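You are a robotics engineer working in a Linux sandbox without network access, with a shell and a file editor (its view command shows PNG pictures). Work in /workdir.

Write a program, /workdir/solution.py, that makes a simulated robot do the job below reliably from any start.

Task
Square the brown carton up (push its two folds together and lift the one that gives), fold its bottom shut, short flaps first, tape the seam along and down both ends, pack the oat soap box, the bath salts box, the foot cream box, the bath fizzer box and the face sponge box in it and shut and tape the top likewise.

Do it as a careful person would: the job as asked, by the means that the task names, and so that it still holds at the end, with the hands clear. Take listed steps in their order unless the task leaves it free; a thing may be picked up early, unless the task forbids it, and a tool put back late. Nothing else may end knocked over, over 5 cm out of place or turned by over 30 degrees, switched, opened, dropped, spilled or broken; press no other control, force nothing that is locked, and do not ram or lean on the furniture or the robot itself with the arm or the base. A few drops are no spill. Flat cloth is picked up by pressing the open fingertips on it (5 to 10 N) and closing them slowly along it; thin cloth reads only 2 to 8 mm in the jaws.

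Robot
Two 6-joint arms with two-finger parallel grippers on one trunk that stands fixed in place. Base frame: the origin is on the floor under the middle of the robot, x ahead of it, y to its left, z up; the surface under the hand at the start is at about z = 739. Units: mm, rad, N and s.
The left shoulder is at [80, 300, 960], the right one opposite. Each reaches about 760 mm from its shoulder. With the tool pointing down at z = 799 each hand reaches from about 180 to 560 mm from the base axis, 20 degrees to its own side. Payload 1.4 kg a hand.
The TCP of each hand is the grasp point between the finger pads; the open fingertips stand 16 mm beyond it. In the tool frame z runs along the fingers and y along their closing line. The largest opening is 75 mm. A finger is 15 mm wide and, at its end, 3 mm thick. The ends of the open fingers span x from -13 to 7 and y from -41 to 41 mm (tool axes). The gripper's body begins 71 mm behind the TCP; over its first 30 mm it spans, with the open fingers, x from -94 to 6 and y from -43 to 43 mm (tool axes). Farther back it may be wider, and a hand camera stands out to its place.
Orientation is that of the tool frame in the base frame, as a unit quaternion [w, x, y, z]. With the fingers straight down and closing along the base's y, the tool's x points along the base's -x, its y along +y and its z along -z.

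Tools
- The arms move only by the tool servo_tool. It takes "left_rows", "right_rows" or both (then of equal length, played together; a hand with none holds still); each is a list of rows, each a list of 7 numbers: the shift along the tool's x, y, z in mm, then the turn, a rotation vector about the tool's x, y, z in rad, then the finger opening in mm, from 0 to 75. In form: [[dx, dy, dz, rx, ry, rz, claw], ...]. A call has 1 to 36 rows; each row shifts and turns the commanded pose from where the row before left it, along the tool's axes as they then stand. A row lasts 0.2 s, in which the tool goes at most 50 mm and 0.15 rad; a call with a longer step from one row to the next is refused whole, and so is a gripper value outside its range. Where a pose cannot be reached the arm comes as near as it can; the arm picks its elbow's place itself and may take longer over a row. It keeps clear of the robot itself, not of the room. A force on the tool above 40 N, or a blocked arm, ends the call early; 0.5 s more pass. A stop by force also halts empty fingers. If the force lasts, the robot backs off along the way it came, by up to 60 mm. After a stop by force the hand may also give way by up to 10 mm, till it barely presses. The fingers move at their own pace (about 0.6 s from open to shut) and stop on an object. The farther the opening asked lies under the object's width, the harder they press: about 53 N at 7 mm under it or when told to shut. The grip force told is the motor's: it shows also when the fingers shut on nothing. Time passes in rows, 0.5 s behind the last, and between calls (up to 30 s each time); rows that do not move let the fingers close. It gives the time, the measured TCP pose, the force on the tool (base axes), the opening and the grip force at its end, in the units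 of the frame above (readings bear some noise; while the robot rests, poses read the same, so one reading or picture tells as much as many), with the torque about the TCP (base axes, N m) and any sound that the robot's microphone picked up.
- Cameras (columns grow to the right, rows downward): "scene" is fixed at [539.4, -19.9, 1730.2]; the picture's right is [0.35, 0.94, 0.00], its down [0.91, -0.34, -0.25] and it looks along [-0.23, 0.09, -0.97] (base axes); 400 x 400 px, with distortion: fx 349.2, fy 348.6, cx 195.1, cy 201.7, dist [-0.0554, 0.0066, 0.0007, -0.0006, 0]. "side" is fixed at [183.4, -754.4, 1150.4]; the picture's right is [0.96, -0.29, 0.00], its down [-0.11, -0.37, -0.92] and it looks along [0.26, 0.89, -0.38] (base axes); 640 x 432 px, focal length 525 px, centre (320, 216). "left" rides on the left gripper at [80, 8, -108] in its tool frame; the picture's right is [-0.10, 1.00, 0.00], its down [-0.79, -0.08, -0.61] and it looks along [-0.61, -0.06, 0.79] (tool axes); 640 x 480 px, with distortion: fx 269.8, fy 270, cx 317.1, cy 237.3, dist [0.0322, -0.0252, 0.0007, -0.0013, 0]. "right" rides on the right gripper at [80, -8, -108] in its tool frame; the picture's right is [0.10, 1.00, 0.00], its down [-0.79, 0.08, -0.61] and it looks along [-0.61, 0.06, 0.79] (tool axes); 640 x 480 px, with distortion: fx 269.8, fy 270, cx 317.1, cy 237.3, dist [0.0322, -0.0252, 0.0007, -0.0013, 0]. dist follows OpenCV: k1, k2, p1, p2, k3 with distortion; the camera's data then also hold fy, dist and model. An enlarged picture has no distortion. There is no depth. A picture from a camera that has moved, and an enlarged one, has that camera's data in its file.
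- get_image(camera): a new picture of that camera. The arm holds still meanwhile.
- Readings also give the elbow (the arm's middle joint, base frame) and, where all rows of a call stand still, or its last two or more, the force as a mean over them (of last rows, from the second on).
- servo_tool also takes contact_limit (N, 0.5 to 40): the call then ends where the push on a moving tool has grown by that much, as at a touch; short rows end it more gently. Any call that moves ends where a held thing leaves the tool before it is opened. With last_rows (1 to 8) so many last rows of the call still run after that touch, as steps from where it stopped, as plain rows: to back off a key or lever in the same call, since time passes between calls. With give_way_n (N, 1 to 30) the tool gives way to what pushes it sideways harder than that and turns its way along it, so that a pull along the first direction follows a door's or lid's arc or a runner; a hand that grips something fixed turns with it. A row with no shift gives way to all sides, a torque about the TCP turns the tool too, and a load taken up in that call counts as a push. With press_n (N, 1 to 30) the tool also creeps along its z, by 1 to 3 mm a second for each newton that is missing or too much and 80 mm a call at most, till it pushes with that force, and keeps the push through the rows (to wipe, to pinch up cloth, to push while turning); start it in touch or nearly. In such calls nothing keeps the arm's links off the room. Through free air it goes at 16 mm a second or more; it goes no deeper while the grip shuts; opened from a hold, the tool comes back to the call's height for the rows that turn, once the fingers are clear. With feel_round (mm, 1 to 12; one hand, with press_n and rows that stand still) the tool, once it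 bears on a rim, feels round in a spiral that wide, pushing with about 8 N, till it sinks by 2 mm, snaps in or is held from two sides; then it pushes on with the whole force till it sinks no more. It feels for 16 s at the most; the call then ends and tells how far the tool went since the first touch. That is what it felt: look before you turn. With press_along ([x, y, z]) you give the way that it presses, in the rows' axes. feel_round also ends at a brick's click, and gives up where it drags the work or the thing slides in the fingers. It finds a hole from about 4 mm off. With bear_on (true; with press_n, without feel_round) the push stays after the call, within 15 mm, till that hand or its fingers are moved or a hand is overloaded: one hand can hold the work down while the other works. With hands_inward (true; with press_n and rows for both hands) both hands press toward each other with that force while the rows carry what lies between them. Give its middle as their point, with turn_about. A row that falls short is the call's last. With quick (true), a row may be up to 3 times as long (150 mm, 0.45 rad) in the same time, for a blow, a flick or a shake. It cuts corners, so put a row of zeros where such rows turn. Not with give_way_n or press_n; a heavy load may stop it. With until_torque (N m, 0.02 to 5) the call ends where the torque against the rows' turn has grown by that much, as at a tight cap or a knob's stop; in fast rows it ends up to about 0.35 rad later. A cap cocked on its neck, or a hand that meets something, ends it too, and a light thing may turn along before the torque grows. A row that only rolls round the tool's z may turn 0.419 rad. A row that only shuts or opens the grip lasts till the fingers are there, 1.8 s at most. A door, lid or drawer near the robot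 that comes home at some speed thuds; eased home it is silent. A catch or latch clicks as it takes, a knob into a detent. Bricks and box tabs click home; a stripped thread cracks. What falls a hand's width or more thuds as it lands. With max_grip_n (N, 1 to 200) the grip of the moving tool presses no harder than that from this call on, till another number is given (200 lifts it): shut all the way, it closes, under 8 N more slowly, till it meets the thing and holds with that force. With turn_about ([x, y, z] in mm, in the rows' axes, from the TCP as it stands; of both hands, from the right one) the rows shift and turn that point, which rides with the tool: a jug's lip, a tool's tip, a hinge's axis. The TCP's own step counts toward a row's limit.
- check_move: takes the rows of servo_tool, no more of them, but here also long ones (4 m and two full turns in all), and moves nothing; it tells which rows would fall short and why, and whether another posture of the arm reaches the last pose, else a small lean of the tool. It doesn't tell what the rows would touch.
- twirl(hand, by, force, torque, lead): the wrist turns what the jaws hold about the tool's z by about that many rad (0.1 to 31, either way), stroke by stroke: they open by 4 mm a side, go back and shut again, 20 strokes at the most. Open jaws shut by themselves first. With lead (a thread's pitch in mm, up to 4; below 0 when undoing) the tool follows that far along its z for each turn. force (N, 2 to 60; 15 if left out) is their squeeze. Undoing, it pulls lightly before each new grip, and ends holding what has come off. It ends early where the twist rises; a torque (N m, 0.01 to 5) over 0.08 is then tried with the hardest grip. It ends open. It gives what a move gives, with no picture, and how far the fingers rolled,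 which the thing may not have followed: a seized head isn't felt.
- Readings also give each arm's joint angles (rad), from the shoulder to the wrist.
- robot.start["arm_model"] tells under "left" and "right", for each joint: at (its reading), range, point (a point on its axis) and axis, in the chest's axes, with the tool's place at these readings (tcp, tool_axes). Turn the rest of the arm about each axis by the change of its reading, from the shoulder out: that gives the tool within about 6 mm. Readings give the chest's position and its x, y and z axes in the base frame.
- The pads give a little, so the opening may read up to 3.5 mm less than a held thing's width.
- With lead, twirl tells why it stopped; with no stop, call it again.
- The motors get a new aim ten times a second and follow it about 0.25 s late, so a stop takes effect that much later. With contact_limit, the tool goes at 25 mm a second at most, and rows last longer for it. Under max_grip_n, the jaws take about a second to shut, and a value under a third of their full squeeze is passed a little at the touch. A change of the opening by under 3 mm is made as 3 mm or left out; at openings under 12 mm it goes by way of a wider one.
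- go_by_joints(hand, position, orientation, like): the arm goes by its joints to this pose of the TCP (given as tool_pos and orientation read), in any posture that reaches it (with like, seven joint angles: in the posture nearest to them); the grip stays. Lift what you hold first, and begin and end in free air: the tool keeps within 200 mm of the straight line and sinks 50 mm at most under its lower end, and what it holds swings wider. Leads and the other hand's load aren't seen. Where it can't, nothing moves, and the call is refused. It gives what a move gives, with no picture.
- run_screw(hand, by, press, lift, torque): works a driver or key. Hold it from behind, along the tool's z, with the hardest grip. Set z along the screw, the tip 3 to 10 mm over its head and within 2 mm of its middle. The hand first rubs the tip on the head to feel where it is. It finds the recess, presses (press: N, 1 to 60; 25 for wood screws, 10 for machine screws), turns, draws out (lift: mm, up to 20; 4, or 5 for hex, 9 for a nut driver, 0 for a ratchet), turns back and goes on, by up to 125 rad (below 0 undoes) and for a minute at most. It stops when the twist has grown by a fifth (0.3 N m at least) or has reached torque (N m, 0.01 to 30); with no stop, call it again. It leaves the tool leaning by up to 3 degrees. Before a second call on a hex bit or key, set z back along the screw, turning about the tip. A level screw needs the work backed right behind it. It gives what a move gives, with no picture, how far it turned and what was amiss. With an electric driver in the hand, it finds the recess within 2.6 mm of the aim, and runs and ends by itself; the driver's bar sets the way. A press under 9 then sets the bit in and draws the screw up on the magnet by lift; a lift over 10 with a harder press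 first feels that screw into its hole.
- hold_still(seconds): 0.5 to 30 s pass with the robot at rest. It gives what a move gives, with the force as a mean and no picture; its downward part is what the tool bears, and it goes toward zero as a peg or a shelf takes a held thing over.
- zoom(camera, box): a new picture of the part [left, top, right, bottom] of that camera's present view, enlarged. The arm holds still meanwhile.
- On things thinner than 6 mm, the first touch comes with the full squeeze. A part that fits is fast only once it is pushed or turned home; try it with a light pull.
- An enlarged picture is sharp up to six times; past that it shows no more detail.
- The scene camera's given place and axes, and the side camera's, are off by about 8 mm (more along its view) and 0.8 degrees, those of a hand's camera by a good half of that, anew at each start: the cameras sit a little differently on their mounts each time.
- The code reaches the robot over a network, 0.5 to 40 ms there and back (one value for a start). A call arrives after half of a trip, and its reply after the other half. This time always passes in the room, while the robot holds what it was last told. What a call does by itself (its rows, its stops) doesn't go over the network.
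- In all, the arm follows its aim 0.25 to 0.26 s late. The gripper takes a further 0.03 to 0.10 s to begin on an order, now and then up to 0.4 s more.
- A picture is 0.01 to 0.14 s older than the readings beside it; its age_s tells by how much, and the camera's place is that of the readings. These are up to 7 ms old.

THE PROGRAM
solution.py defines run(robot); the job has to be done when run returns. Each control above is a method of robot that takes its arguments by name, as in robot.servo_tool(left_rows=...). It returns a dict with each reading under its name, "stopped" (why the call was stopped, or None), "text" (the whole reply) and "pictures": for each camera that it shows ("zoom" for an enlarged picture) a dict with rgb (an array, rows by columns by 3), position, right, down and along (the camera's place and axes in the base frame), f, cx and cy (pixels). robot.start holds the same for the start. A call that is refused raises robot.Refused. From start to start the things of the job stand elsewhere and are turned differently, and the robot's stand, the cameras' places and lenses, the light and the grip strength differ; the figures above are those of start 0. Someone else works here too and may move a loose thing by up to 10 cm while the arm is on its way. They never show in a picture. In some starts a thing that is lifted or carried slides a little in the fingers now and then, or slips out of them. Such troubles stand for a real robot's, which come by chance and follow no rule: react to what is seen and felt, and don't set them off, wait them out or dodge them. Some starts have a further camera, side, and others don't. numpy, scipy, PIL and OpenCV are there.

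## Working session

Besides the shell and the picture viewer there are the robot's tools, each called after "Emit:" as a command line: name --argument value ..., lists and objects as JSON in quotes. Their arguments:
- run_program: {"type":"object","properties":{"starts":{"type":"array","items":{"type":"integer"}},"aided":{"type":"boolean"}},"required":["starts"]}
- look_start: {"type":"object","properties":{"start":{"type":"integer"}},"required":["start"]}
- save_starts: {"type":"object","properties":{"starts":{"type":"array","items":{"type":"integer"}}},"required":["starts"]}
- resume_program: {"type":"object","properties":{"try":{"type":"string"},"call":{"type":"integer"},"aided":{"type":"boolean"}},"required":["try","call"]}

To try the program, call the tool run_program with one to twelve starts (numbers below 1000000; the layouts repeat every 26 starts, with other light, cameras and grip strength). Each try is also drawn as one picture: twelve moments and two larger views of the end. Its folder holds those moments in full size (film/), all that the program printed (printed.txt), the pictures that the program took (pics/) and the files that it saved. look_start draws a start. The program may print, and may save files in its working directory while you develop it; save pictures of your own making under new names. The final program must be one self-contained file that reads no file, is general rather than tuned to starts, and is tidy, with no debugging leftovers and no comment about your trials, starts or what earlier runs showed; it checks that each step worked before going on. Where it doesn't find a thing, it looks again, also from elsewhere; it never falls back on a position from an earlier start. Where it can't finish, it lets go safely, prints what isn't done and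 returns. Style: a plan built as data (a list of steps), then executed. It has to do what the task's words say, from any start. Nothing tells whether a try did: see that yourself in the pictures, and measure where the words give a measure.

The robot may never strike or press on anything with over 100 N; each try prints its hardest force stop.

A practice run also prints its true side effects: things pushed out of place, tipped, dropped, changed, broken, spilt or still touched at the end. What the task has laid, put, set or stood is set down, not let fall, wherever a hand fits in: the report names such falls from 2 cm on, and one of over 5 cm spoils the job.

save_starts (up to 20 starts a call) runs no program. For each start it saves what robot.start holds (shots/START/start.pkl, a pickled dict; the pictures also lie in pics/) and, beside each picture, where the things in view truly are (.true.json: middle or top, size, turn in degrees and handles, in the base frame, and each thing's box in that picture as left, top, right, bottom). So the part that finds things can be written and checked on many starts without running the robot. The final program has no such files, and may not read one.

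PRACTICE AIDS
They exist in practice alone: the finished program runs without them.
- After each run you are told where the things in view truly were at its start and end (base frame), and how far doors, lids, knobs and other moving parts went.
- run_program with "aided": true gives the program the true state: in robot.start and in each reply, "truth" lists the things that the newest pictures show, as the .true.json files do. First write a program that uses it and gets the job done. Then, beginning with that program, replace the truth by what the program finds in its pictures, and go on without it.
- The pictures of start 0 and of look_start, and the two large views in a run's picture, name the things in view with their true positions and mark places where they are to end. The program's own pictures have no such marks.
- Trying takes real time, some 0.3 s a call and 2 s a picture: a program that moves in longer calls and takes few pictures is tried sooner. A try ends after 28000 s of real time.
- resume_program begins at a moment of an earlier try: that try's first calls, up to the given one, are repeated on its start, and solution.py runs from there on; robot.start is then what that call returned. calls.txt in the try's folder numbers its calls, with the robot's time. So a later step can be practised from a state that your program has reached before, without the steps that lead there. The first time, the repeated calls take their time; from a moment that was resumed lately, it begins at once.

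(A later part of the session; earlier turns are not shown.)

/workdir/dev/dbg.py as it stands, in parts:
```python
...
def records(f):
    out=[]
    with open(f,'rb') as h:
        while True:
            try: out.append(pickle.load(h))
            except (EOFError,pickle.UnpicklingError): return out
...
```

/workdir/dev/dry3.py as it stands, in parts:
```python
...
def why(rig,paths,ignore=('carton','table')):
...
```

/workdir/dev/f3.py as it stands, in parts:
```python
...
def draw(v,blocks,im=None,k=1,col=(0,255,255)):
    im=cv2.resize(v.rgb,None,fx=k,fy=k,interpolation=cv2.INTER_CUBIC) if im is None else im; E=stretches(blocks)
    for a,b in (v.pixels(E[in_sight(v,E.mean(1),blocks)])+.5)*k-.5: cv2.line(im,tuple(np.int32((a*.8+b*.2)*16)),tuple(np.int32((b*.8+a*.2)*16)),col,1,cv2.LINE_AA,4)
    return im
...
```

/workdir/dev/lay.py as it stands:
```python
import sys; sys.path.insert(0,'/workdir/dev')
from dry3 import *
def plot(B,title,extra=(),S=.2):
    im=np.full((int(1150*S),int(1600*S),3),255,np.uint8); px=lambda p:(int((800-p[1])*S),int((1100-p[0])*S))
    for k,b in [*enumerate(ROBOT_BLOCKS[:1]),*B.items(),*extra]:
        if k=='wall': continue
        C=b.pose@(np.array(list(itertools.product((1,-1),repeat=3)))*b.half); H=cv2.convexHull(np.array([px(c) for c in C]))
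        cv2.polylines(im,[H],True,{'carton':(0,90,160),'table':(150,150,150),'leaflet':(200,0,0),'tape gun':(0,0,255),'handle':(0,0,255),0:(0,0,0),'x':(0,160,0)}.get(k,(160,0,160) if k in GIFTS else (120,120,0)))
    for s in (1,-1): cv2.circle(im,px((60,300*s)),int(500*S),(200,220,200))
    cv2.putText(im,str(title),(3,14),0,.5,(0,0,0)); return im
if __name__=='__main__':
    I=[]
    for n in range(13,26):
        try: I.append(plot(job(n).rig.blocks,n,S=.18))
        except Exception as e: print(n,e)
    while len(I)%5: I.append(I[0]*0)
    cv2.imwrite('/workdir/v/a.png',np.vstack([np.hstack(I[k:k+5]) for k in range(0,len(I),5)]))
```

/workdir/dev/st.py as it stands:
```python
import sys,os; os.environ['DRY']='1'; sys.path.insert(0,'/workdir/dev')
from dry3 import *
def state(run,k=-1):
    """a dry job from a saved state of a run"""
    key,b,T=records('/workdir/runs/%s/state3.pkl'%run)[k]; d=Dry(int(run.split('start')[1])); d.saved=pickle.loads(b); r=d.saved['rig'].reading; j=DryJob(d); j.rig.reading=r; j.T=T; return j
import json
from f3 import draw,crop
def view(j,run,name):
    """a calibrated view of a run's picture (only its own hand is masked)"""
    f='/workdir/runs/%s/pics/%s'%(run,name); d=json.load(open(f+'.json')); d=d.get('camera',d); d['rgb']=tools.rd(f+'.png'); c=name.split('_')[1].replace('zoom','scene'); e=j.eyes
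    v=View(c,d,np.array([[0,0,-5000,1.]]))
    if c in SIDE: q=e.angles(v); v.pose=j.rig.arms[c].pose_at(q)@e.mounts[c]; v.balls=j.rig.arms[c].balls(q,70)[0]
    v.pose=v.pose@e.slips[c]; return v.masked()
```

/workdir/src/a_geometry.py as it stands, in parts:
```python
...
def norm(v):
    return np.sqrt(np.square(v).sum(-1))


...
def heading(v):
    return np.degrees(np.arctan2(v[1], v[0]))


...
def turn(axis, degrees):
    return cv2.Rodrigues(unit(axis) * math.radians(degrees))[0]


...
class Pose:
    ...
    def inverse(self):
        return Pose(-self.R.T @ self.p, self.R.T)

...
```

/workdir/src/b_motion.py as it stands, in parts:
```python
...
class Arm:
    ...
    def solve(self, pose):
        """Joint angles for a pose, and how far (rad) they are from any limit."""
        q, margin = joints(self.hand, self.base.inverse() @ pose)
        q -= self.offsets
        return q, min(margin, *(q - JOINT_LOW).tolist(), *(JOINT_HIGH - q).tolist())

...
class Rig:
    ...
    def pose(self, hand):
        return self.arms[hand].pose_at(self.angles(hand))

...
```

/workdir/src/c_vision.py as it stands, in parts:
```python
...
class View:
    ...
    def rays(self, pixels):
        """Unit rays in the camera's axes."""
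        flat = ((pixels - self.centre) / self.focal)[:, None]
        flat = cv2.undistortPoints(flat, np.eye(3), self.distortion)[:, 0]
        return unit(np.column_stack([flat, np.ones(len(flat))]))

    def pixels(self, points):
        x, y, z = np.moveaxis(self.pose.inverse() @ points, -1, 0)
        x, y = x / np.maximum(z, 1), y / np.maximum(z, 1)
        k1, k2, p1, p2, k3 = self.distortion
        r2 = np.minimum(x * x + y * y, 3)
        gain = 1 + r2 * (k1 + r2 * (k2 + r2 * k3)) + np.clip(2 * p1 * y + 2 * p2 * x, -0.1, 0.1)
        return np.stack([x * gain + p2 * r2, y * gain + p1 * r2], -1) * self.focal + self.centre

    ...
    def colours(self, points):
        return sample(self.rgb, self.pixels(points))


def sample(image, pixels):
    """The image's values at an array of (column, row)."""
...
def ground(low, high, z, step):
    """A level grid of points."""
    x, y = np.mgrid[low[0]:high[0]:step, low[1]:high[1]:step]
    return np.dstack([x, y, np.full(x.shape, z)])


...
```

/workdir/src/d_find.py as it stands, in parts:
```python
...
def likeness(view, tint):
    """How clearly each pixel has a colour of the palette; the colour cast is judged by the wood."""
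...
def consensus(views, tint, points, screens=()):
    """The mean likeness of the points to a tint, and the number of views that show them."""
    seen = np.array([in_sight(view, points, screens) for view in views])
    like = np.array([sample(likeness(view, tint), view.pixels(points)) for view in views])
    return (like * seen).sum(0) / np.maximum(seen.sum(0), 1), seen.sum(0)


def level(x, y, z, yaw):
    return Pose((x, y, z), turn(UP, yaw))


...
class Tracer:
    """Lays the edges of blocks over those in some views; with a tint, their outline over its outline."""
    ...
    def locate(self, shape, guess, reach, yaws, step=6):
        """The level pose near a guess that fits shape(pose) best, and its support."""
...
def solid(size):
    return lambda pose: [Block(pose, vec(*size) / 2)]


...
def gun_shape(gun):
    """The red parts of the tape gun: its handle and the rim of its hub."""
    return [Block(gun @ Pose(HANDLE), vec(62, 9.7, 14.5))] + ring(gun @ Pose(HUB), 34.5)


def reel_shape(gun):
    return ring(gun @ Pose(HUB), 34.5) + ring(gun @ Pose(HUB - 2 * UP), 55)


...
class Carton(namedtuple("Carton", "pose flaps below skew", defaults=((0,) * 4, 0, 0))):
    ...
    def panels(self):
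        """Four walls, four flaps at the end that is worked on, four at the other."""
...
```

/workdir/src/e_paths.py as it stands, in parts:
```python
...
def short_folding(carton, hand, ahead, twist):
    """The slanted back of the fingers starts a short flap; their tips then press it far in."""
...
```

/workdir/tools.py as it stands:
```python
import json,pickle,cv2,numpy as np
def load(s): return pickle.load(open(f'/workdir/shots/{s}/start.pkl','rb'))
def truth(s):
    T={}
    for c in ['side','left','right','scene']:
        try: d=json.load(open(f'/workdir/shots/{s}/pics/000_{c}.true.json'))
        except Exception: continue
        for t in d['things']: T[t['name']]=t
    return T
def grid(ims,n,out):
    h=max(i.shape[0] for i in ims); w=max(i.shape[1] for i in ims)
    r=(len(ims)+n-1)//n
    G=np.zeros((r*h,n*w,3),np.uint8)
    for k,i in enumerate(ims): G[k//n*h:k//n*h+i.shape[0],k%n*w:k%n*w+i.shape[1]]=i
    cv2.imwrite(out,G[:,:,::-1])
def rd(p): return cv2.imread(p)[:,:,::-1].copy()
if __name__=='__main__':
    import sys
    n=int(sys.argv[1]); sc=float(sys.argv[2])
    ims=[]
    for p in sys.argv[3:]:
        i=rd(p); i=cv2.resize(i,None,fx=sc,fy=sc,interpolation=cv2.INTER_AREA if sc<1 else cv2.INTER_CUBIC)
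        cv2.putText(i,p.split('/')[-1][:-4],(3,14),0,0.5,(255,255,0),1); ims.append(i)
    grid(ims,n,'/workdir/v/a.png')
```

```bash
cd /workdir; cat dev/dbg.py | head -70; cat > /tmp/t.py <<'E'
import sys; sys.path.insert(0,'/workdir/dev')
from st import *
from lay import plot
R=records('/workdir/runs/083_start17/state3.pkl'); print(len(R))
j=state('083_start17',4); c=j.carton; print(c.pose.p,heading(c.pose.R[:,0]))
for h,s in SIDE.items():
  for a in (0,15,30,40):
    for t in (0,30*s):
        print(a,t,end=''); why(j.rig,short_folding(c,h,a,t))
I=[plot(state('083_start%d'%n,k).rig.blocks,n,S=.25) for n,k in((17,1),(17,4),(13,1),(16,6))]
cv2.imwrite('v/a.png',np.vstack([np.hstack(I[:2]),np.hstack(I[2:])]))
E
python3 /tmp/t.py
```

```text
import sys,os,glob,pickle,time,copy; sys.path[:0]=['/workdir/src','/workdir/dev','/workdir']
from c_vision import *
from lib import carton as _carton
np.set_printoptions(precision=1,suppress=True,linewidth=170)
DRY=bool(os.environ.get('DRY'))
import b_motion as _b
_new=_b.Load.__new__
_b.Load.__new__=lambda c,*a,**k:_new(c,*(a if len(a)!=4 else (('tape gun','handle')*(a[1]>3),Pose(),*a)),**k)
_b.Arm.push,_b.Arm.astray=ZERO,False
def records(f):
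    out=[]
    with open(f,'rb') as h:
        while True:
            try: out.append(pickle.load(h))
            except (EOFError,pickle.UnpicklingError): return out
class Spy:
    """wraps the robot: keeps truth, reports odd texts, saves state for resuming"""
    def __init__(s,robot):
        s._r=robot; s.Refused=robot.Refused; s.T={}; s.keep=None; s.start=robot.start; s.n=0
        if 'left_tool_pos' not in s.start: s.start=robot.hold_still(seconds=.5)
        s._note(s.start); s.last=s.start
    def __reduce__(s): return (int,())
    def _note(s,r):
        if r.get('truth'): s.T={**s.T,**{t['name'].replace('brown carton ',''):t for t in r['truth']}}
    @staticmethod
    def key(r): return (r['clock'],*r['left_tool_pos'],*r['right_tool_pos'])
    def saved(s):
        if DRY: return s._r.saved
        key=s.key(s.start)
        if key[0]<1: return None
        for f in sorted(glob.glob('/workdir/runs/*/state3.pkl'))[::-1]:
            K=[(k,b) for k,b,T in records(f) if -.45<=key[0]-k[0]<35 and np.abs(np.array(k[1:])-key[1:]).max()<2.0]
            if K: return pickle.loads(K[-1][1])
        print('no saved state')
    def save(s,now=False):
        if now and s.keep and not DRY:
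            with open('state3.pkl','ab') as f: pickle.dump((s.key(s.last),pickle.dumps(s.keep()),s.T),f)
    def __getattr__(s,n):
        f=getattr(s._r,n)
        def g(**k):
            s.n+=1
            r=f(**k)
            if 'left_tool_pos' in r: s.last=r
            if n=='servo_tool':
                s.T={}
                for l in r['text'].split('\n'):
                    if l and not l.startswith(('left_','right_','clock','chest','heard: rip')) and 'joints allow' not in l and 'stops so far' not in l: print('  >>',l[:250])
            s._note(r); return r
        return g
def true_carton(T,end):
    """Carton from truth; end=-1: z toward the bottom end, +1: toward the top end"""
    from d_find import Carton
    c,R,th,o=_carton(T); z=R[:,1]*end; x=-R[:,0]; e='bottom' if end<0 else 'top'
    names=['left','front','right','back'] if end<0 else ['left','back','right','front']
    return Carton(Pose(c,axes(z,x)),tuple(T.get('%s %s flap'%(n,e),{}).get('now',np.nan) for n in names),90*(end>0),(th-90)*end)
def st(rig,n='',hands=SIDE):
    if DRY: return
    T=rig.robot.T; o=[n]
    for h in hands: o.append('%s e%s F%s w%.0f'%(h[0].upper(),np.round(rig.pose(h)@rig.arms[h].load.contact-rig.arms[h].aim.pose@rig.arms[h].load.contact).astype(int),np.round(rig.force(h)).astype(int),rig.width(h)))
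    try:
        c,R,th,_=_carton(T); o.append('c%s az%d w%d th%.1f'%(np.round(c).astype(int),heading(-R[:,0]),np.degrees(np.arcsin(np.clip(R[2,1],-1,1))),th))
    except Exception: pass
    o.append(' '.join('%s%d'%(''.join(x[0] for x in k.replace('back','kack').split()[:2]),round(T[k]['now'])) for k in sorted(T,key=lambda k:k.split()[::-1]) if 'flap' in k and abs(T[k]['now'])>1))
    print(*o,flush=True)
def snap(rig,n,hands=SIDE,at=None,span=450):
    T={}
    if at is not None and 'side' in rig.cams:
        v=View('side',rig.cams['side'],None); h=min(215,span/2*v.focal[0]/norm(at-v.pose.p)); u,w=np.clip(v.pixels(at),h,v.size-h)
        rig.robot.zoom(camera='side',box=[int(u-h),int(w-h),int(u+h),int(w+h)]); T=rig.robot.T
    rig.robot.get_image(camera='scene'); st(rig,n,hands)
5
[419.  127.4 861.5] 123.78794562261582
0 0    left 0.14:j3 0.24:j3 0.23:j3 0.25:j3 0.40:j3 0.57:j3 0.77:j3 0.88:j3 0.89:j2 0.82:j2 0.76:j2
0 30    left 0.12:j3 0.21:j3 0.20:j3 0.22:j3 0.42:j3 0.66:j3 0.90:j2 0.71:near0 0.40:near0 0.40:near0 0.40:near0
15 0    left 0.34:j3 0.43:j3 0.43:j3 0.44:j3 0.59:j3 0.73:j3 0.89:j3 0.89:j2 0.89:j2 0.82:j2 0.76:j2
15 30    left 0.19:j3 0.26:j3 0.24:j3 0.25:j3 0.46:j3 0.68:j3 0.88:j2 0.49:near0 0.40:near0 0.40:near0 0.40:near0
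30 0    left 0.52:j3 0.62:j3 0.61:j3 0.62:j3 0.77:j3 0.86:j3 0.81:j2 0.84:j2 0.89:j2 0.82:j2 0.76:j2
30 30    left 0.23:j3 0.28:j3 0.25:j3 0.25:j3 0.44:j3 0.68:j3 0.57:near0 0.27:near0 0.40:near0 0.40:near0 0.40:near0
40 0    left 0.64:j3 0.74:j3 0.73:j3 0.73:j3 0.60:near0 0.55:near0 0.55:near0 0.79:near0 0.89:j2 0.82:j2 0.76:j2
40 30    left 0.23:j3 0.26:j3 0.24:j3 0.22:j3 0.40:j3 0.57:near0 0.35:near0 0.13:near0 0.40:near0 0.40:near0 0.40:near0
0 0    right -0.50:reach -0.43:reach -0.44:reach -0.45:reach -0.43:reach -0.39:reach -0.33:reach -0.28:reach -0.23:reach -0.19:reach -0.16:reach
0 -30    right -0.53:reach -0.47:reach -0.48:reach -0.48:reach -0.38:reach -0.19:reach 0.02:reach 0.10:reach 0.15:reach 0.20:reach 0.24:reach
15 0    right -0.13:reach -0.05:reach -0.06:reach -0.08:reach -0.01:reach -0.06:reach -0.10:reach -0.16:reach -0.23:reach -0.19:reach -0.16:reach
15 -30    right -0.22:reach -0.16:reach -0.18:reach -0.19:reach -0.04:reach 0.07:reach 0.21:reach 0.19:reach 0.15:reach 0.20:reach 0.24:reach
30 0    right 0.27:reach 0.34:reach 0.33:reach 0.32:reach 0.36:reach 0.28:reach 0.14:reach -0.05:reach -0.23:reach -0.19:reach -0.16:reach
30 -30    right 0.11:reach 0.15:reach 0.13:reach 0.11:reach 0.25:reach 0.31:reach 0.38:reach 0.27:near0 0.15:reach 0.20:reach 0.24:reach
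40 0    right 0.45:j5 0.52:j5 0.54:j5 0.58:j5 0.58:j5 0.51:reach 0.30:reach 0.03:reach -0.23:reach -0.19:reach -0.16:reach
40 -30    right 0.34:reach 0.36:reach 0.33:reach 0.31:reach 0.43:reach 0.47:reach 0.35:near0 0.13:near0 0.15:reach 0.20:reach 0.24:reach
```

View /workdir/v/a.png

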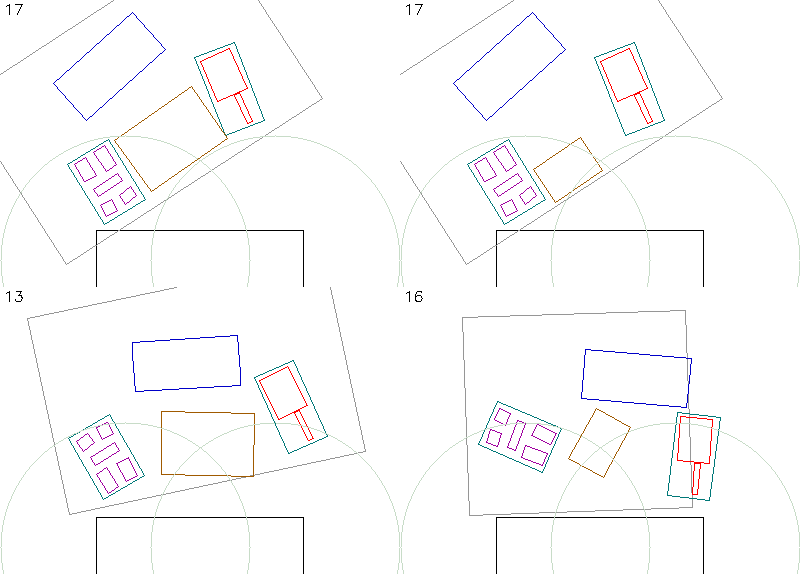

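```bash
cd /workdir; cat > /tmp/t.py <<'E'
import sys; sys.path.insert(0,'/workdir/dev')
from st import *
import tools
V=records('/workdir/runs/083_start16/views.pkl')
print([(k,v[0][:6]) for k,v in enumerate(V)])
a=tools.rd('runs/083_start13/pics/082_scene.png'); a=cv2.resize(a[100:300,100:300],(480,480),interpolation=cv2.INTER_CUBIC)
G=[k for k,v in enumerate(V) if v[0]=='tape gun']; L=[k for k,v in enumerate(V) if v[0]=='load']
ims=[a,V[G[3]][1][0].rgb]
for k in (L[3],L[6],L[9],L[11]):
    w,vs,T,c,h,B,P=V[k]; ims.append(draw(vs[0],c.panels()[:8]))
tools.grid([cv2.resize(i,None,fx=.8,fy=.8) for i in ims],3,'v/a.png')
E
python3 /tmp/t.py
```

```text
[(0, 'survey'), (1, 'tape g'), (2, 'oat so'), (3, 'bath s'), (4, 'foot c'), (5, 'bath f'), (6, 'face s'), (7, 'carton'), (8, 'carton'), (9, 'carton'), (10, 'carton'), (11, 'carton'), (12, 'carton'), (13, 'carton'), (14, 'carton'), (15, 'carton'), (16, 'carton'), (17, 'carton'), (18, 'carton'), (19, 'tape g'), (20, 'load'), (21, 'load'), (22, 'tape g'), (23, 'tape g'), (24, 'tape g'), (25, 'tape g'), (26, 'failed'), (27, 'carton'), (28, 'tape g'), (29, 'tape g'), (30, 'tape g'), (31, 'load'), (32, 'load'), (33, 'load'), (34, 'load'), (35, 'load'), (36, 'load'), (37, 'load'), (38, 'load'), (39, 'load'), (40, 'load'), (41, 'failed'), (42, 'load'), (43, 'tape g'), (44, 'carton'), (45, 'tape g'), (46, 'carton'), (47, 'tape g'), (48, 'tape g')]
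```

View /workdir/v/a.png

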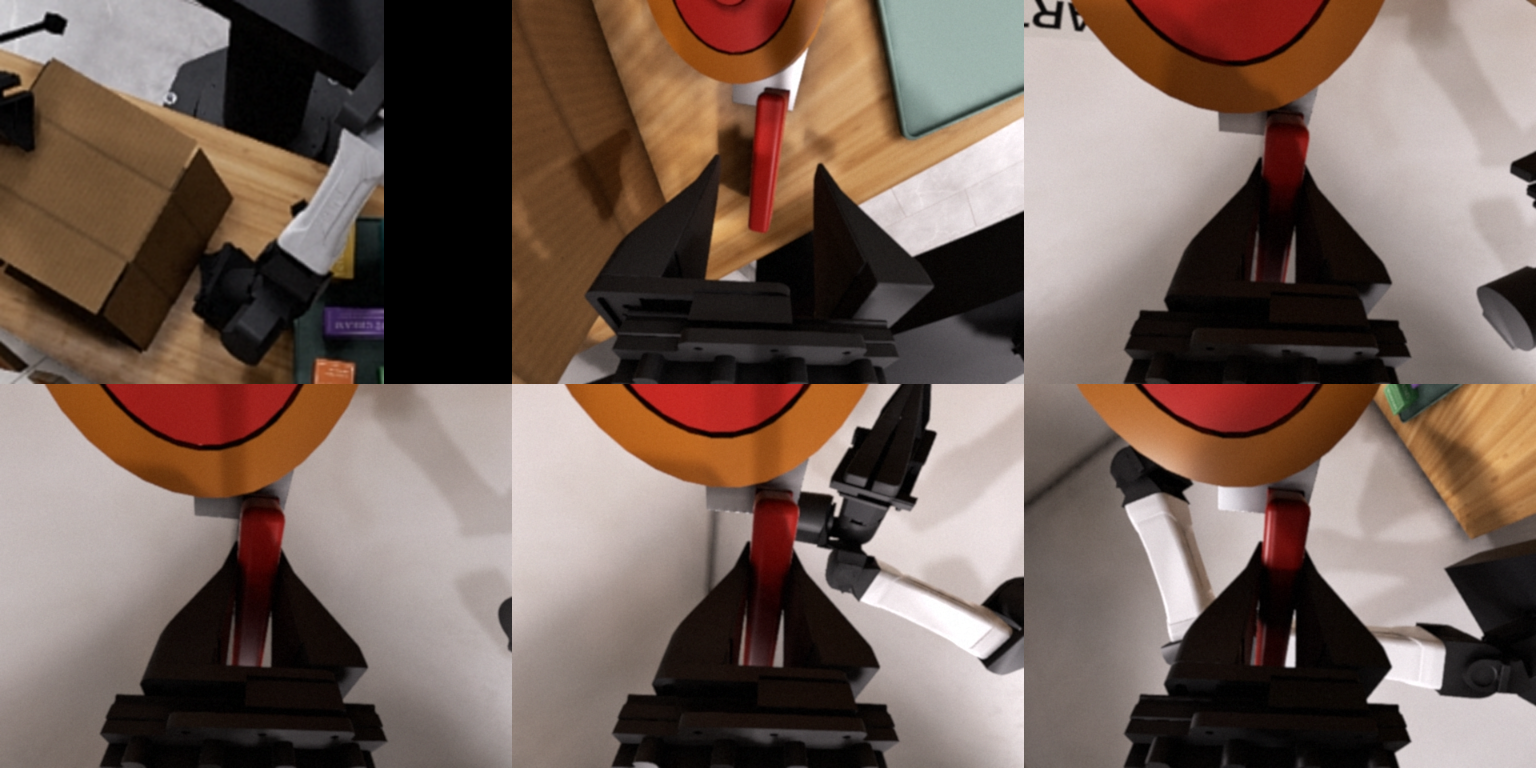

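```bash
cd /workdir; cat > /tmp/t.py <<'E'
import sys; sys.path.insert(0,'/workdir/dev')
from st import *
for run in ('083_start16','083_start1'):
  V=records('/workdir/runs/%s/views.pkl'%run)
  G=[v[2]['red tape gun'] for v in V if v[0]=='tape gun' and 'red tape gun' in v[2]][0]; gun=level(*G['handles'][0],G['yaw'])@Pose((233,-33,0)); C=gun.inverse()@vec(*G['centre']); print(C)
  print(np.degrees(state(run).rig.arms['right'].offsets))
  for k,v in enumerate(V):
    if v[0]!='load' or 'red tape gun' not in v[2]: continue
    w,vs,T,c,h,B,P=v; G=T['red tape gun']; g=P['right']@TAPING_GRASP.inverse(); I=c.top.inverse()
    if abs(g.R[2,2])>.5: continue
    print(k,'handle',(I@vec(*G['handles'][0])).round(),'err',(I.R@(G['handles'][0]-g@(-233,33,0))).round(),'centre err',(I.R@(G['centre']-g@C)).round(),'roller',(I@g.p).round(),G['tilt'],np.degrees(state(run).rig.arms['right'].solve(P['right'])[0]).round() if k%2 else '')
E
python3 /tmp/t.py
```

```text
[-140.1   50.2    0. ]
[ 0.3  0.8  0.5  4.6  2.1 -1.1]
32 handle [-168.    3.  171.] err [ 0. -2. -3.] centre err [ 0. -3. -3.] roller [-156.   -2.  -61.] 92 
33 handle [-143.   -2.  227.] err [ 2. -3. -4.] centre err [ 2. -4. -4.] roller [-133.   17.   -4.] 87 [ 11.  25.  75.   2.  40. -16.]
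34 handle [-145.    9.  226.] err [ 2. -4. -3.] centre err [ 2. -4. -4.] roller [-133.   31.   -5.] 86 
35 handle [-146.   -4.  253.] err [ 1. -3. -5.] centre err [ 2. -4. -5.] roller [-134.   22.   24.] 85 [ 11.  27.  64.  13.  41. -18.]
36 handle [-13.   4. 263.] err [ 1. -2. -3.] centre err [ 1. -2. -3.] roller [-2. 26. 32.] 85 
37 handle [-11.  15. 262.] err [ 3. -3. -2.] centre err [ 3. -4. -3.] roller [-3. 38. 30.] 85 [ 22.   2.  96.   3.  52. -13.]
38 handle [-10.  -6. 255.] err [ 2. -3. -7.] centre err [ 3. -4. -7.] roller [ 0. 13. 27.] 86 
39 handle [280.  -4. 179.] err [-3. -2. -6.] centre err [-4. -3. -6.] roller [111.  28.  27.] 86 [ 82.  -3. 122. -25. 122. -48.]
40 handle [279.   9. 180.] err [-4. -2. -5.] centre err [-5. -3. -5.] roller [109.  41.  29.] 86 
[-139.3   49.5    0. ]
[-0.   0.7  0.9  1.5 -1.   3.3]
23 handle [-167.   11.  170.] err [ 1.  8. -3.] centre err [ 1.  3. -3.] roller [-156.   -1.  -61.] 94 [ -1.  21. 102. -25.  42. -16.]
24 handle [-144.   11.  256.] err [ 1.  8. -3.] centre err [ 0.  3. -3.] roller [-133.    0.   24.] 94 
25 handle [-13.  14. 265.] err [ 3.  8. -3.] centre err [ 1.  4. -2.] roller [-5. -4. 33.] 95 [ 16.  -5. 112. -13.  59. -12.]
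26 handle [328.  18. 183.] err [ 0. 10. -3.] centre err [-0.  4. -1.] roller [154.  -2.  28.] 93 
36 handle [-166.   13.  166.] err [ 1.  8. -5.] centre err [ 1.  4. -4.] roller [-153.   -0.  -64.] 94 
37 handle [-142.   14.  257.] err [ 3.  8. -4.] centre err [ 1.  3. -4.] roller [-132.    0.   26.] 95 [  2.  23.  79.  -3.  36. -17.]
38 handle [-14.  16. 269.] err [ 3.  9. -3.] centre err [ 1.  4. -3.] roller [-7. -7. 38.] 96 
39 handle [329.  19. 184.] err [-0. 11. -4.] centre err [ 0.  5. -2.] roller [155.  -4.  30.] 93 [ 82. -10. 138. -37. 120. -56.]
113 handle [-162.   15.  176.] err [ 1.  9. -2.] centre err [ 1.  4. -2.] roller [-152.   -0.  -57.] 94 [  5.  40.  90. -32.  41. -16.]
114 handle [-140.   14.  259.] err [ 2.  9. -3.] centre err [ 0.  4. -3.] roller [-133.   -1.   27.] 95 
115 handle [-14.  15. 263.] err [ 3. 10. -2.] centre err [ 2.  4. -2.] roller [-7. -7. 30.] 96 [ 19.  13. 111. -30.  55. -12.]
116 handle [331.  22. 184.] err [ 1. 11. -3.] centre err [ 1.  5. -1.] roller [155.  -5.  29.] 93 
```

```bash
cd /workdir; cat > /tmp/t.py <<'E'
import sys; sys.path.insert(0,'/workdir/dev')
from st import *
import tools
ims=[]
for run,K in (('083_start16',(31,32)),('083_start1',(22,23))):
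  V=records('/workdir/runs/%s/views.pkl'%run)
  for k in K:
    w,vs,T,c,h,B,P=V[k]; g=P['right']@TAPING_GRASP.inverse(); v=vs[0]
    im=draw(v,reel_shape(g)+gun_shape(g)[:1],k=2)
    if k==32: draw(v,reel_shape(P['right']@Pose((1.9,0,1.2),turn(EY,-4.1))@TAPING_GRASP.inverse()),im,2,(0,255,0))
    ims.append(im[:420,60:860])
tools.grid(ims,2,'v/a.png')
E
python3 /tmp/t.py
```

```text
(no output)
```

View /workdir/v/a.png

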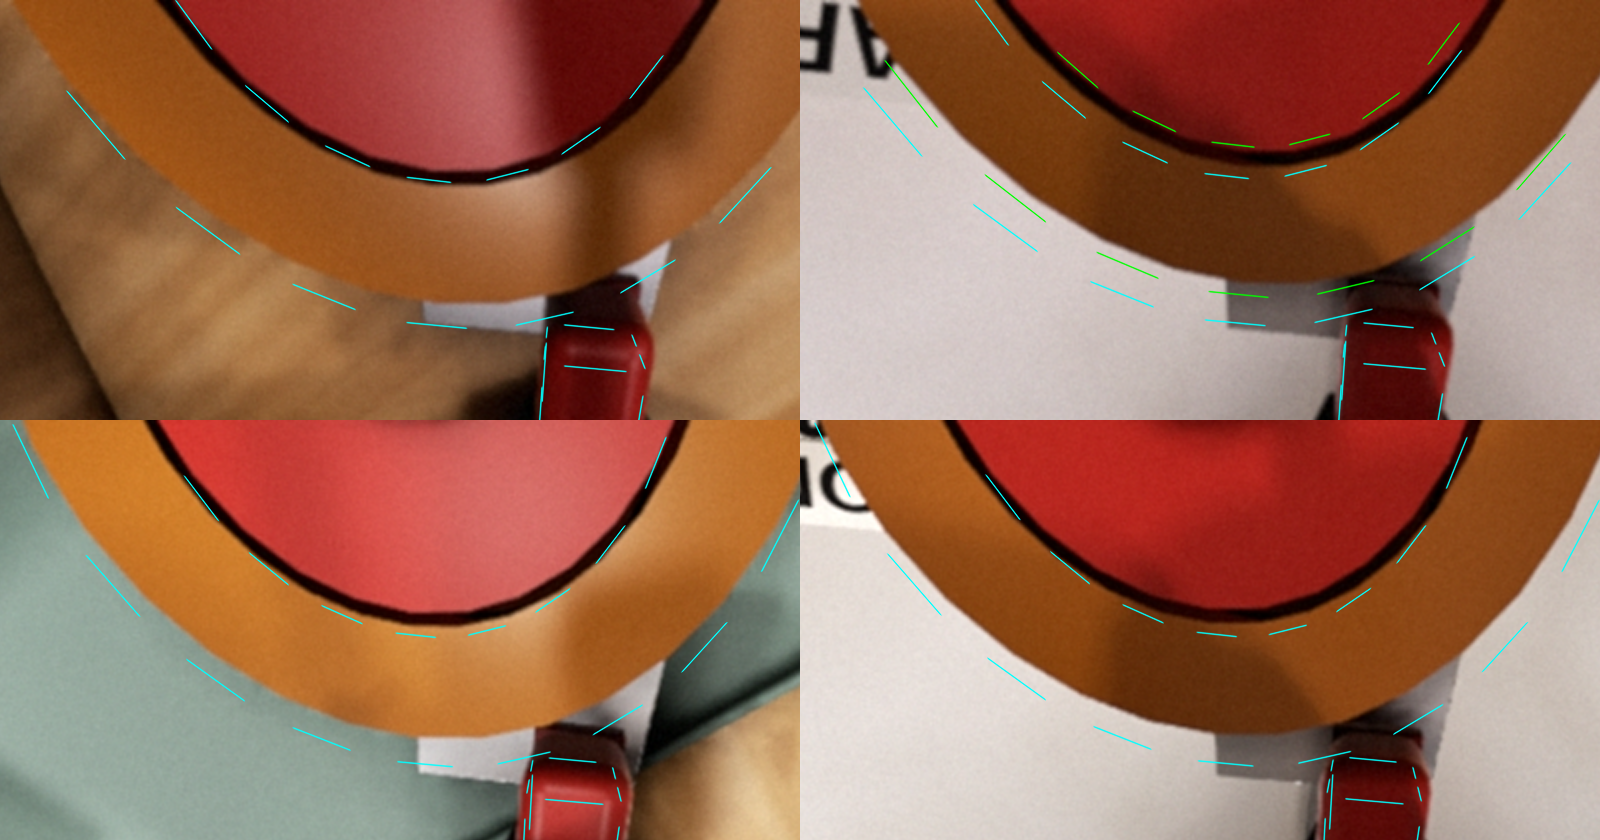

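```bash
cd /workdir; cat > /tmp/t.py <<'E'
import sys; sys.path.insert(0,'/workdir/dev')
from st import *
def edges(v,g,R,z,kind):
    """subpixel edge points along radial lines"""
    out=[]; r=np.arange(R-9,R+9,.1)
    for a in np.arange(0,360,4.):
        P=g@(HUB*(1,1,0)+z*UP+r[:,None]*vec(cos(a),sin(a),0)); px=v.pixels(P)
        if px.min()<2 or (px>v.size-3).any(): continue
        c=np.log(sample(v.rgb.astype(np.float32),px)+6)
        if kind==0: s=-ndimage.gaussian_filter1d(c[:,0],3); k=s.argmax(); ok=s[k]-np.median(s)>.5
        else: s=-ndimage.gaussian_filter1d(c[:,0]-c[:,2],4,order=1); k=s.argmax(); ok=s[k]>.02
        if ok: out.append(px[k])
    return np.array(out)
for run in ('083_start16','083_start1','083_start13'):
  V=records('/workdir/runs/%s/views.pkl'%run)
  for k,(w,vs,T,c,h,B,P) in enumerate(V):
    if w not in('load','tape gun') or vs[0].camera!='right' or len(vs)>1: continue
    v=vs[0]
    if w=='load': g=P['right']@TAPING_GRASP.inverse()
    else: G=T['red tape gun']; g=level(*G['handles'][0],G['yaw'])@Pose((233,-33,0)); g.p[2]=G['centre'][2]
    A,Bp=edges(v,g,35,25,0),edges(v,g,53,24,1)
    if len(A)<12 or len(Bp)<12 or (w=='load' and k%2 and k>33): continue
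    def res(x):
        o=[]
        for E,R in ((A,x[3]),(Bp,x[4])):
            d=v.rays(E)@v.pose.R.T@g.R; e=g.inverse()@v.pose.p; Q=e+d*((24+x[2]-e[2])/d[:,2:]); o.append(norm(Q[:,:2]-HUB[:2]-x[:2])-R)
        return np.concatenate(o+[[30*(x[3]-35)]])
    f=optimize.least_squares(res,[0,0,0,35,53],loss='cauchy',f_scale=.2); print(run[9:],k,w[:4],f.x.round(1),len(A),len(Bp),'%.2f'%np.median(abs(f.fun)),'d%d'%(g.inverse()@v.pose.p)[2])
E
python3 /tmp/t.py
```

```text
16 19 tape [-39.5  -8.   33.6  35.   41.2] 19 45 1.35 d171
16 22 tape [-10.9   2.1   9.3  35.   54.5] 17 37 1.82 d161
16 23 tape [ -0.8   4.2 -10.   35.   52.3] 32 34 0.26 d183
16 29 tape [-0.6  3.6 -2.4 35.  51.5] 37 35 0.25 d185
16 30 tape [-0.5  3.8 -1.9 35.  51.5] 37 35 0.24 d185
16 31 load [ 1.3 -1.7  9.3 35.  50.3] 26 35 0.08 d111
16 32 load [ 2.8 -1.7  1.5 35.  50.8] 26 35 0.09 d111
16 33 load [ 3.  -1.3  1.7 35.  50.9] 26 35 0.08 d111
16 34 load [ 2.9 -1.3  1.5 35.  50.9] 26 35 0.09 d111
16 36 load [ 3.  -0.7  0.7 35.  51.1] 26 35 0.10 d111
16 38 load [ 6.8 -1.8 -0.7 35.  51.5] 26 35 0.08 d111
16 40 load [ 7.  -1.8  0.9 35.  51.2] 27 35 0.10 d111
16 42 load [ 6.6 -2.   3.  35.  50.8] 26 35 0.09 d111
16 43 tape [-1.   4.2 -2.5 35.  51.5] 45 43 0.29 d194
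16 47 tape [ 0.7  2.5 -1.9 35.  51.4] 37 35 0.23 d184
1 16 tape [-3.7 -2.2  5.  35.  51.3] 23 46 2.60 d179
1 19 tape [-4.7 -0.6  5.9 35.  54.3] 17 58 2.40 d171
1 20 tape [ 1.8 -1.7  6.7 35.  51.2] 46 46 0.18 d185
1 21 tape [ 1.8 -1.6  6.7 35.  51.2] 46 46 0.16 d185
1 22 load [ 3.2 -1.3  7.3 35.  51.3] 34 39 0.09 d117
1 23 load [ 3.3 -0.3  6.1 35.  51.2] 34 39 0.10 d117
1 24 load [ 3.3  0.4  5.9 35.  51.2] 34 39 0.07 d117
1 25 load [ 3.3 -0.4  5.6 35.  51.3] 34 39 0.10 d117
1 26 load [ 3.6 -0.3  6.3 35.  51.2] 33 39 0.08 d117
1 27 load [ 3.4 -1.   6.1 35.  51.4] 34 39 0.08 d117
1 28 tape [ 1.3 -1.1  7.2 35.  51.2] 42 44 0.17 d184
1 33 tape [ 1.8 -1.3  6.8 35.  51.2] 45 45 0.16 d185
1 34 tape [ 1.8 -1.4  6.9 35.  51.3] 45 45 0.18 d185
1 36 load [ 3.6 -0.3  7.  35.  51.3] 34 39 0.10 d117
1 38 load [ 3.9 -0.1  6.8 35.  51.3] 34 39 0.08 d117
1 40 load [ 4.1 -1.2  7.1 35.  51.3] 34 39 0.06 d117
1 41 tape [ 1.7 -1.   7.7 35.  51.4] 44 44 0.19 d187
1 111 tape [ 2.9 -0.7  7.2 35.  51.4] 44 44 0.16 d188
1 112 load [ 2.1 -1.8  7.8 35.  51.3] 34 39 0.10 d117
1 114 load [ 1.7 -0.   6.4 35.  51.3] 34 39 0.09 d117
1 116 load [ 1.8 -0.2  6.6 35.  51.3] 34 39 0.09 d117
1 118 tape [ 1.1 -1.7  7.3 35.  51.2] 44 45 0.16 d186
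1 120 tape [-14.1  -0.2  13.4  35.   50.7] 14 58 2.03 d177
1 123 tape [-16.5  -0.2  18.1  35.   50.2] 18 47 1.22 d181
13 22 tape [-64.6 -12.3  25.8  35.   37.5] 19 46 1.74 d126
13 23 tape [-65.8 -12.4  26.3  35.   37.3] 19 47 1.86 d126
13 26 tape [-33.2  -1.   12.7  35.   50.8] 28 21 0.99 d117
13 27 tape [-0.9  2.3  2.7 35.  51.4] 38 37 0.27 d191
13 33 tape [-1.2  2.4 -1.  35.  51.6] 41 37 0.24 d191
13 38 tape [-1.1  2.2  0.4 35.  51.5] 41 38 0.25 d192
```

```bash
cd /workdir; cat > /tmp/t.py <<'E'
import sys; sys.path.insert(0,'/workdir/dev')
from st import *
for run in ('083_start16','083_start1'):
  V=records('/workdir/runs/%s/views.pkl'%run)
  for k,(w,vs,T,c,h,B,P) in enumerate(V):
    if w!='load' or vs[0].camera!='right' or k in range(35,38) or k in range(24,111) and run[-2:]=='t1': continue
    G=T['red tape gun']; g=(P['right']@TAPING_GRASP.inverse()).inverse()
    print(k,(g@vec(*G['handles'][0])-(-233,33,0)).round(1),(g@vec(*G['centre'])-(-140,50,0)).round(1),G['tilt'],round(G['centre'][2]-h),round(G['handles'][0][2]-h))
E
python3 /tmp/t.py
```

```text
20 [59.  -0.4  5.6] [-126.   -33.6   -7.3] 0 36 36
21 [59.5  1.6  4.4] [-126.5  -32.2   -9.1] 0 89 89
31 [ 2.2 -1.6 -3.8] [ 2.3 -0.8  2. ] 3 35 30
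32 [ 3.  -0.4 -1.5] [ 3.  -0.4 -2.8] 92 257 348
33 [ 3.1 -2.6 -3.3] [ 3.2 -2.1 -4.1] 87 313 404
34 [ 2.9 -2.2 -4. ] [ 2.9 -2.2 -4.5] 86 312 403
38 [ 6.5 -2.8 -3.2] [ 6.6 -3.2 -4.2] 86 341 432
39 [ 5.9 -3.2 -2.9] [ 6.4 -2.7 -3.5] 86 318 356
40 [ 5.7 -2.6 -2.3] [ 6.4 -1.6 -4. ] 86 320 357
42 [ 5.3 -2.6 -2.5] [ 6.1 -1.4 -4. ] 7 108 97
17 [60.4 -0.2  2.3] [-125.2  -34.5  -11.2] 0 35 35
18 [61.6  0.3  1.8] [-123.8  -34.8  -12.9] 1 97 99
22 [0.5 1.2 7.5] [0.5 0.2 3.8] 3 39 43
23 [ 3.2 -1.4  8.1] [ 3.2 -2.   3.4] 94 256 347
112 [-0.8  0.4  8.7] [-0.8  0.2  3.7] 3 39 44
113 [ 2.  -0.9  9. ] [ 2.1 -1.6  4.1] 94 190 281
114 [ 2.7 -2.1  9.1] [ 3.2 -1.1  3.7] 95 273 364
115 [ 1.5 -2.8 10. ] [ 2.1 -2.3  3.8] 96 277 368
116 [-0.5 -2.9 11.4] [ 0.1 -1.9  4.9] 93 252 289
117 [-1.1  0.2  8.5] [-0.4  0.5  2.5] 7 105 117
121 [61.5 -0.4 12.3] [-123.1  -33.2   -5.5] 4 39 44
122 [62.7  1.  12.7] [-122.3  -32.7   -6.5] 5 102 110
```

```bash
cd /workdir; cat > /tmp/t.py <<'E'
import sys; sys.path.insert(0,'/workdir/dev')
from st import *
import tools
V=records('/workdir/runs/083_start1/views.pkl'); ims=[]
for k,(w,vs,T,c,h,B,P) in enumerate(V):
    if w in GIFTS and c and c.below and norm((vs[0].pose.p-c.pose.p)[:2])<200 and len(vs)==1 and w in T and norm(T[w]['centre']-c.pose.p)<90:
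        print(k,w,(c.pose.inverse()@vs[0].pose.p).round())
        if len(ims)<6 and not any(vs[0].rgb.sum()==s for s in locals().setdefault('S',[])):
            S.append(vs[0].rgb.sum()); v=vs[0]; l=likeness(v,w); ims+=[draw(v,[Block(level(*T[w]['centre'],T[w]['yaw']),GIFTS[w]/2)])[:330,100:540],np.uint8(np.dstack([l]*3)*255)[:330,100:540]]
w,vs,T,c,h,B,P=records('/workdir/runs/083_start16/views.pkl')[0]
pts=ground((0,-1000),(1100,900),h,5); l,s=consensus(vs,'wood',pts); ims+=[np.uint8(np.dstack([l,l>.5,s>0])*255)[::-1,::-1],vs[0].colours(pts)[::-1,::-1]]
tools.grid([cv2.resize(i,None,fx=.85,fy=.85) for i in ims],4,'v/a.png')
E
python3 /tmp/t.py
```

```text
56 bath salts box [ 83.   9. 216.]
64 oat soap box [ 83.  25. 222.]
65 bath salts box [ 83.  25. 222.]
68 oat soap box [ 41. 150. 345.]
69 bath salts box [-71.  33. 224.]
70 oat soap box [-71.  33. 224.]
73 bath salts box [-72.  35. 224.]
74 oat soap box [-72.  35. 224.]
82 foot cream box [ 83.  15. 222.]
90 face sponge box [ 83.  11. 216.]
99 bath fizzer box [ 83.  24. 222.]
```

View /workdir/v/a.png

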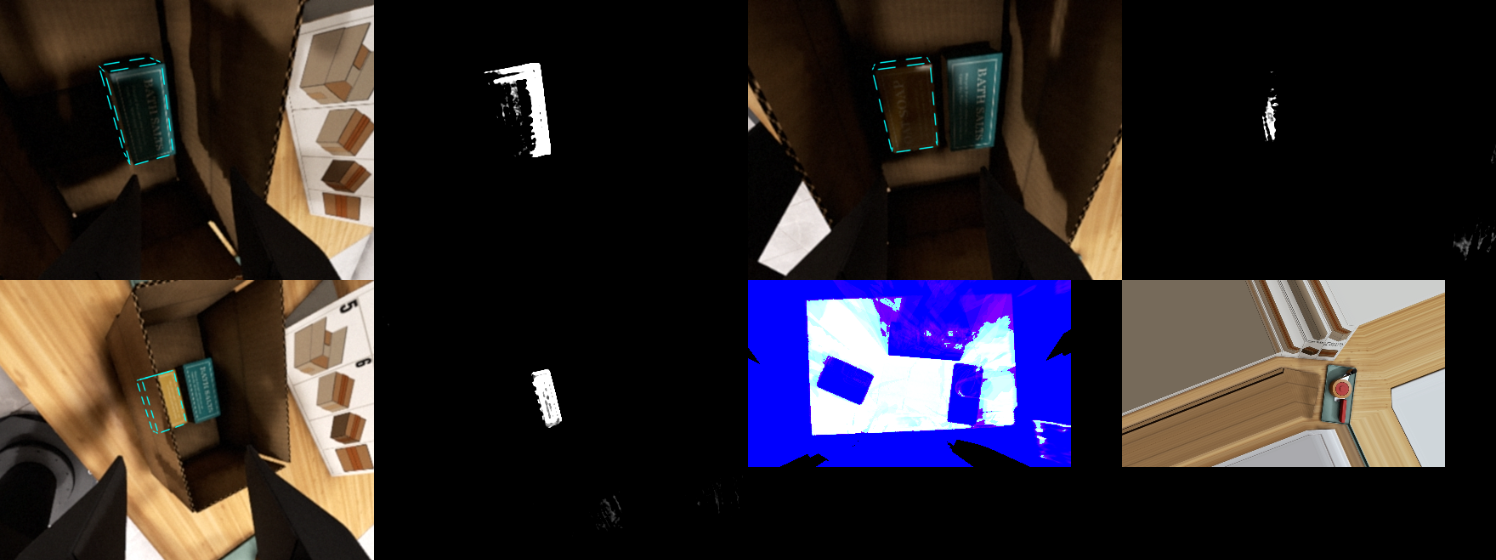

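```bash
cd /workdir; cat > /tmp/t.py <<'E'
import sys; sys.path.insert(0,'/workdir/dev')
from st import *
import tools
V=records('/workdir/runs/083_start1/views.pkl'); ims=[]
for k,(w,vs,T,c,h,B,P) in enumerate(V):
    if w in GIFTS and c and c.below and norm((vs[0].pose.p-c.pose.p)[:2])<200 and len(vs)==1 and w in T and norm(T[w]['centre']-c.pose.p)<90:
        I=c.pose.inverse(); t=I@vec(*T[w]['centre']); o=[]
        for n,y in ((w,t[1]+8),(w,t[1]-8),(w,-t[1])):
            g=c.pose@Pose((0,y,FLOOR+SLOTS[n].base+GIFTS[n][2]/2))
            p,s=Tracer(vs,None,c.panels()[:8]).locate(solid(GIFTS[n]),g,20,range(-12,13,4),4); o+=[(I@p.p-t).round()[:2],'%.2f'%s]
        print(k,w,t.round(),*o)
E
python3 /tmp/t.py
```

```text
56 bath salts box [  1. -38. -29.] [-6. -3.] 0.65 [-0. -3.] 0.70 [ 3. 55.] 0.28
64 oat soap box [  2.  30. -32.] [-5. -2.] 0.59 [-0. -2.] 0.65 [ -4. -66.] 0.66
65 bath salts box [  0. -33. -29.] [-0. -1.] 0.69 [-0. -1.] 0.69 [-2. 61.] 0.52
68 oat soap box [  2.  27. -32.] [-2. 27.] 0.47 [  2. -14.] 0.59 [  4. -67.] 0.67
69 bath salts box [  1. -45. -29.] [-1. -2.] 0.70 [-0. -2.] 0.69 [ 5. 70.] 0.60
70 oat soap box [  3.  26. -32.] [-1. -2.] 0.71 [-1. -2.] 0.71 [ -6. -74.] 0.70
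73 bath salts box [  2. -52. -29.] [-1. -1.] 0.68 [-1. -1.] 0.68 [ 9. 97.] 0.52
74 oat soap box [  3.  47. -32.] [-1. -2.] 0.64 [-1. -2.] 0.65 [  -5. -102.] 0.60
82 foot cream box [  1.  -0. -32.] [ 7. -2.] 0.58 [-0. -2.] 0.62 [ 4. -2.] 0.62
90 face sponge box [  2. -37.   5.] [-0. -2.] 0.66 [-0. -2.] 0.66 [21. 76.] 0.58
99 bath fizzer box [ 2. 30.  4.] [ 1. -2.] 0.70 [ 1. -2.] 0.70 [  5. -55.] 0.52
```

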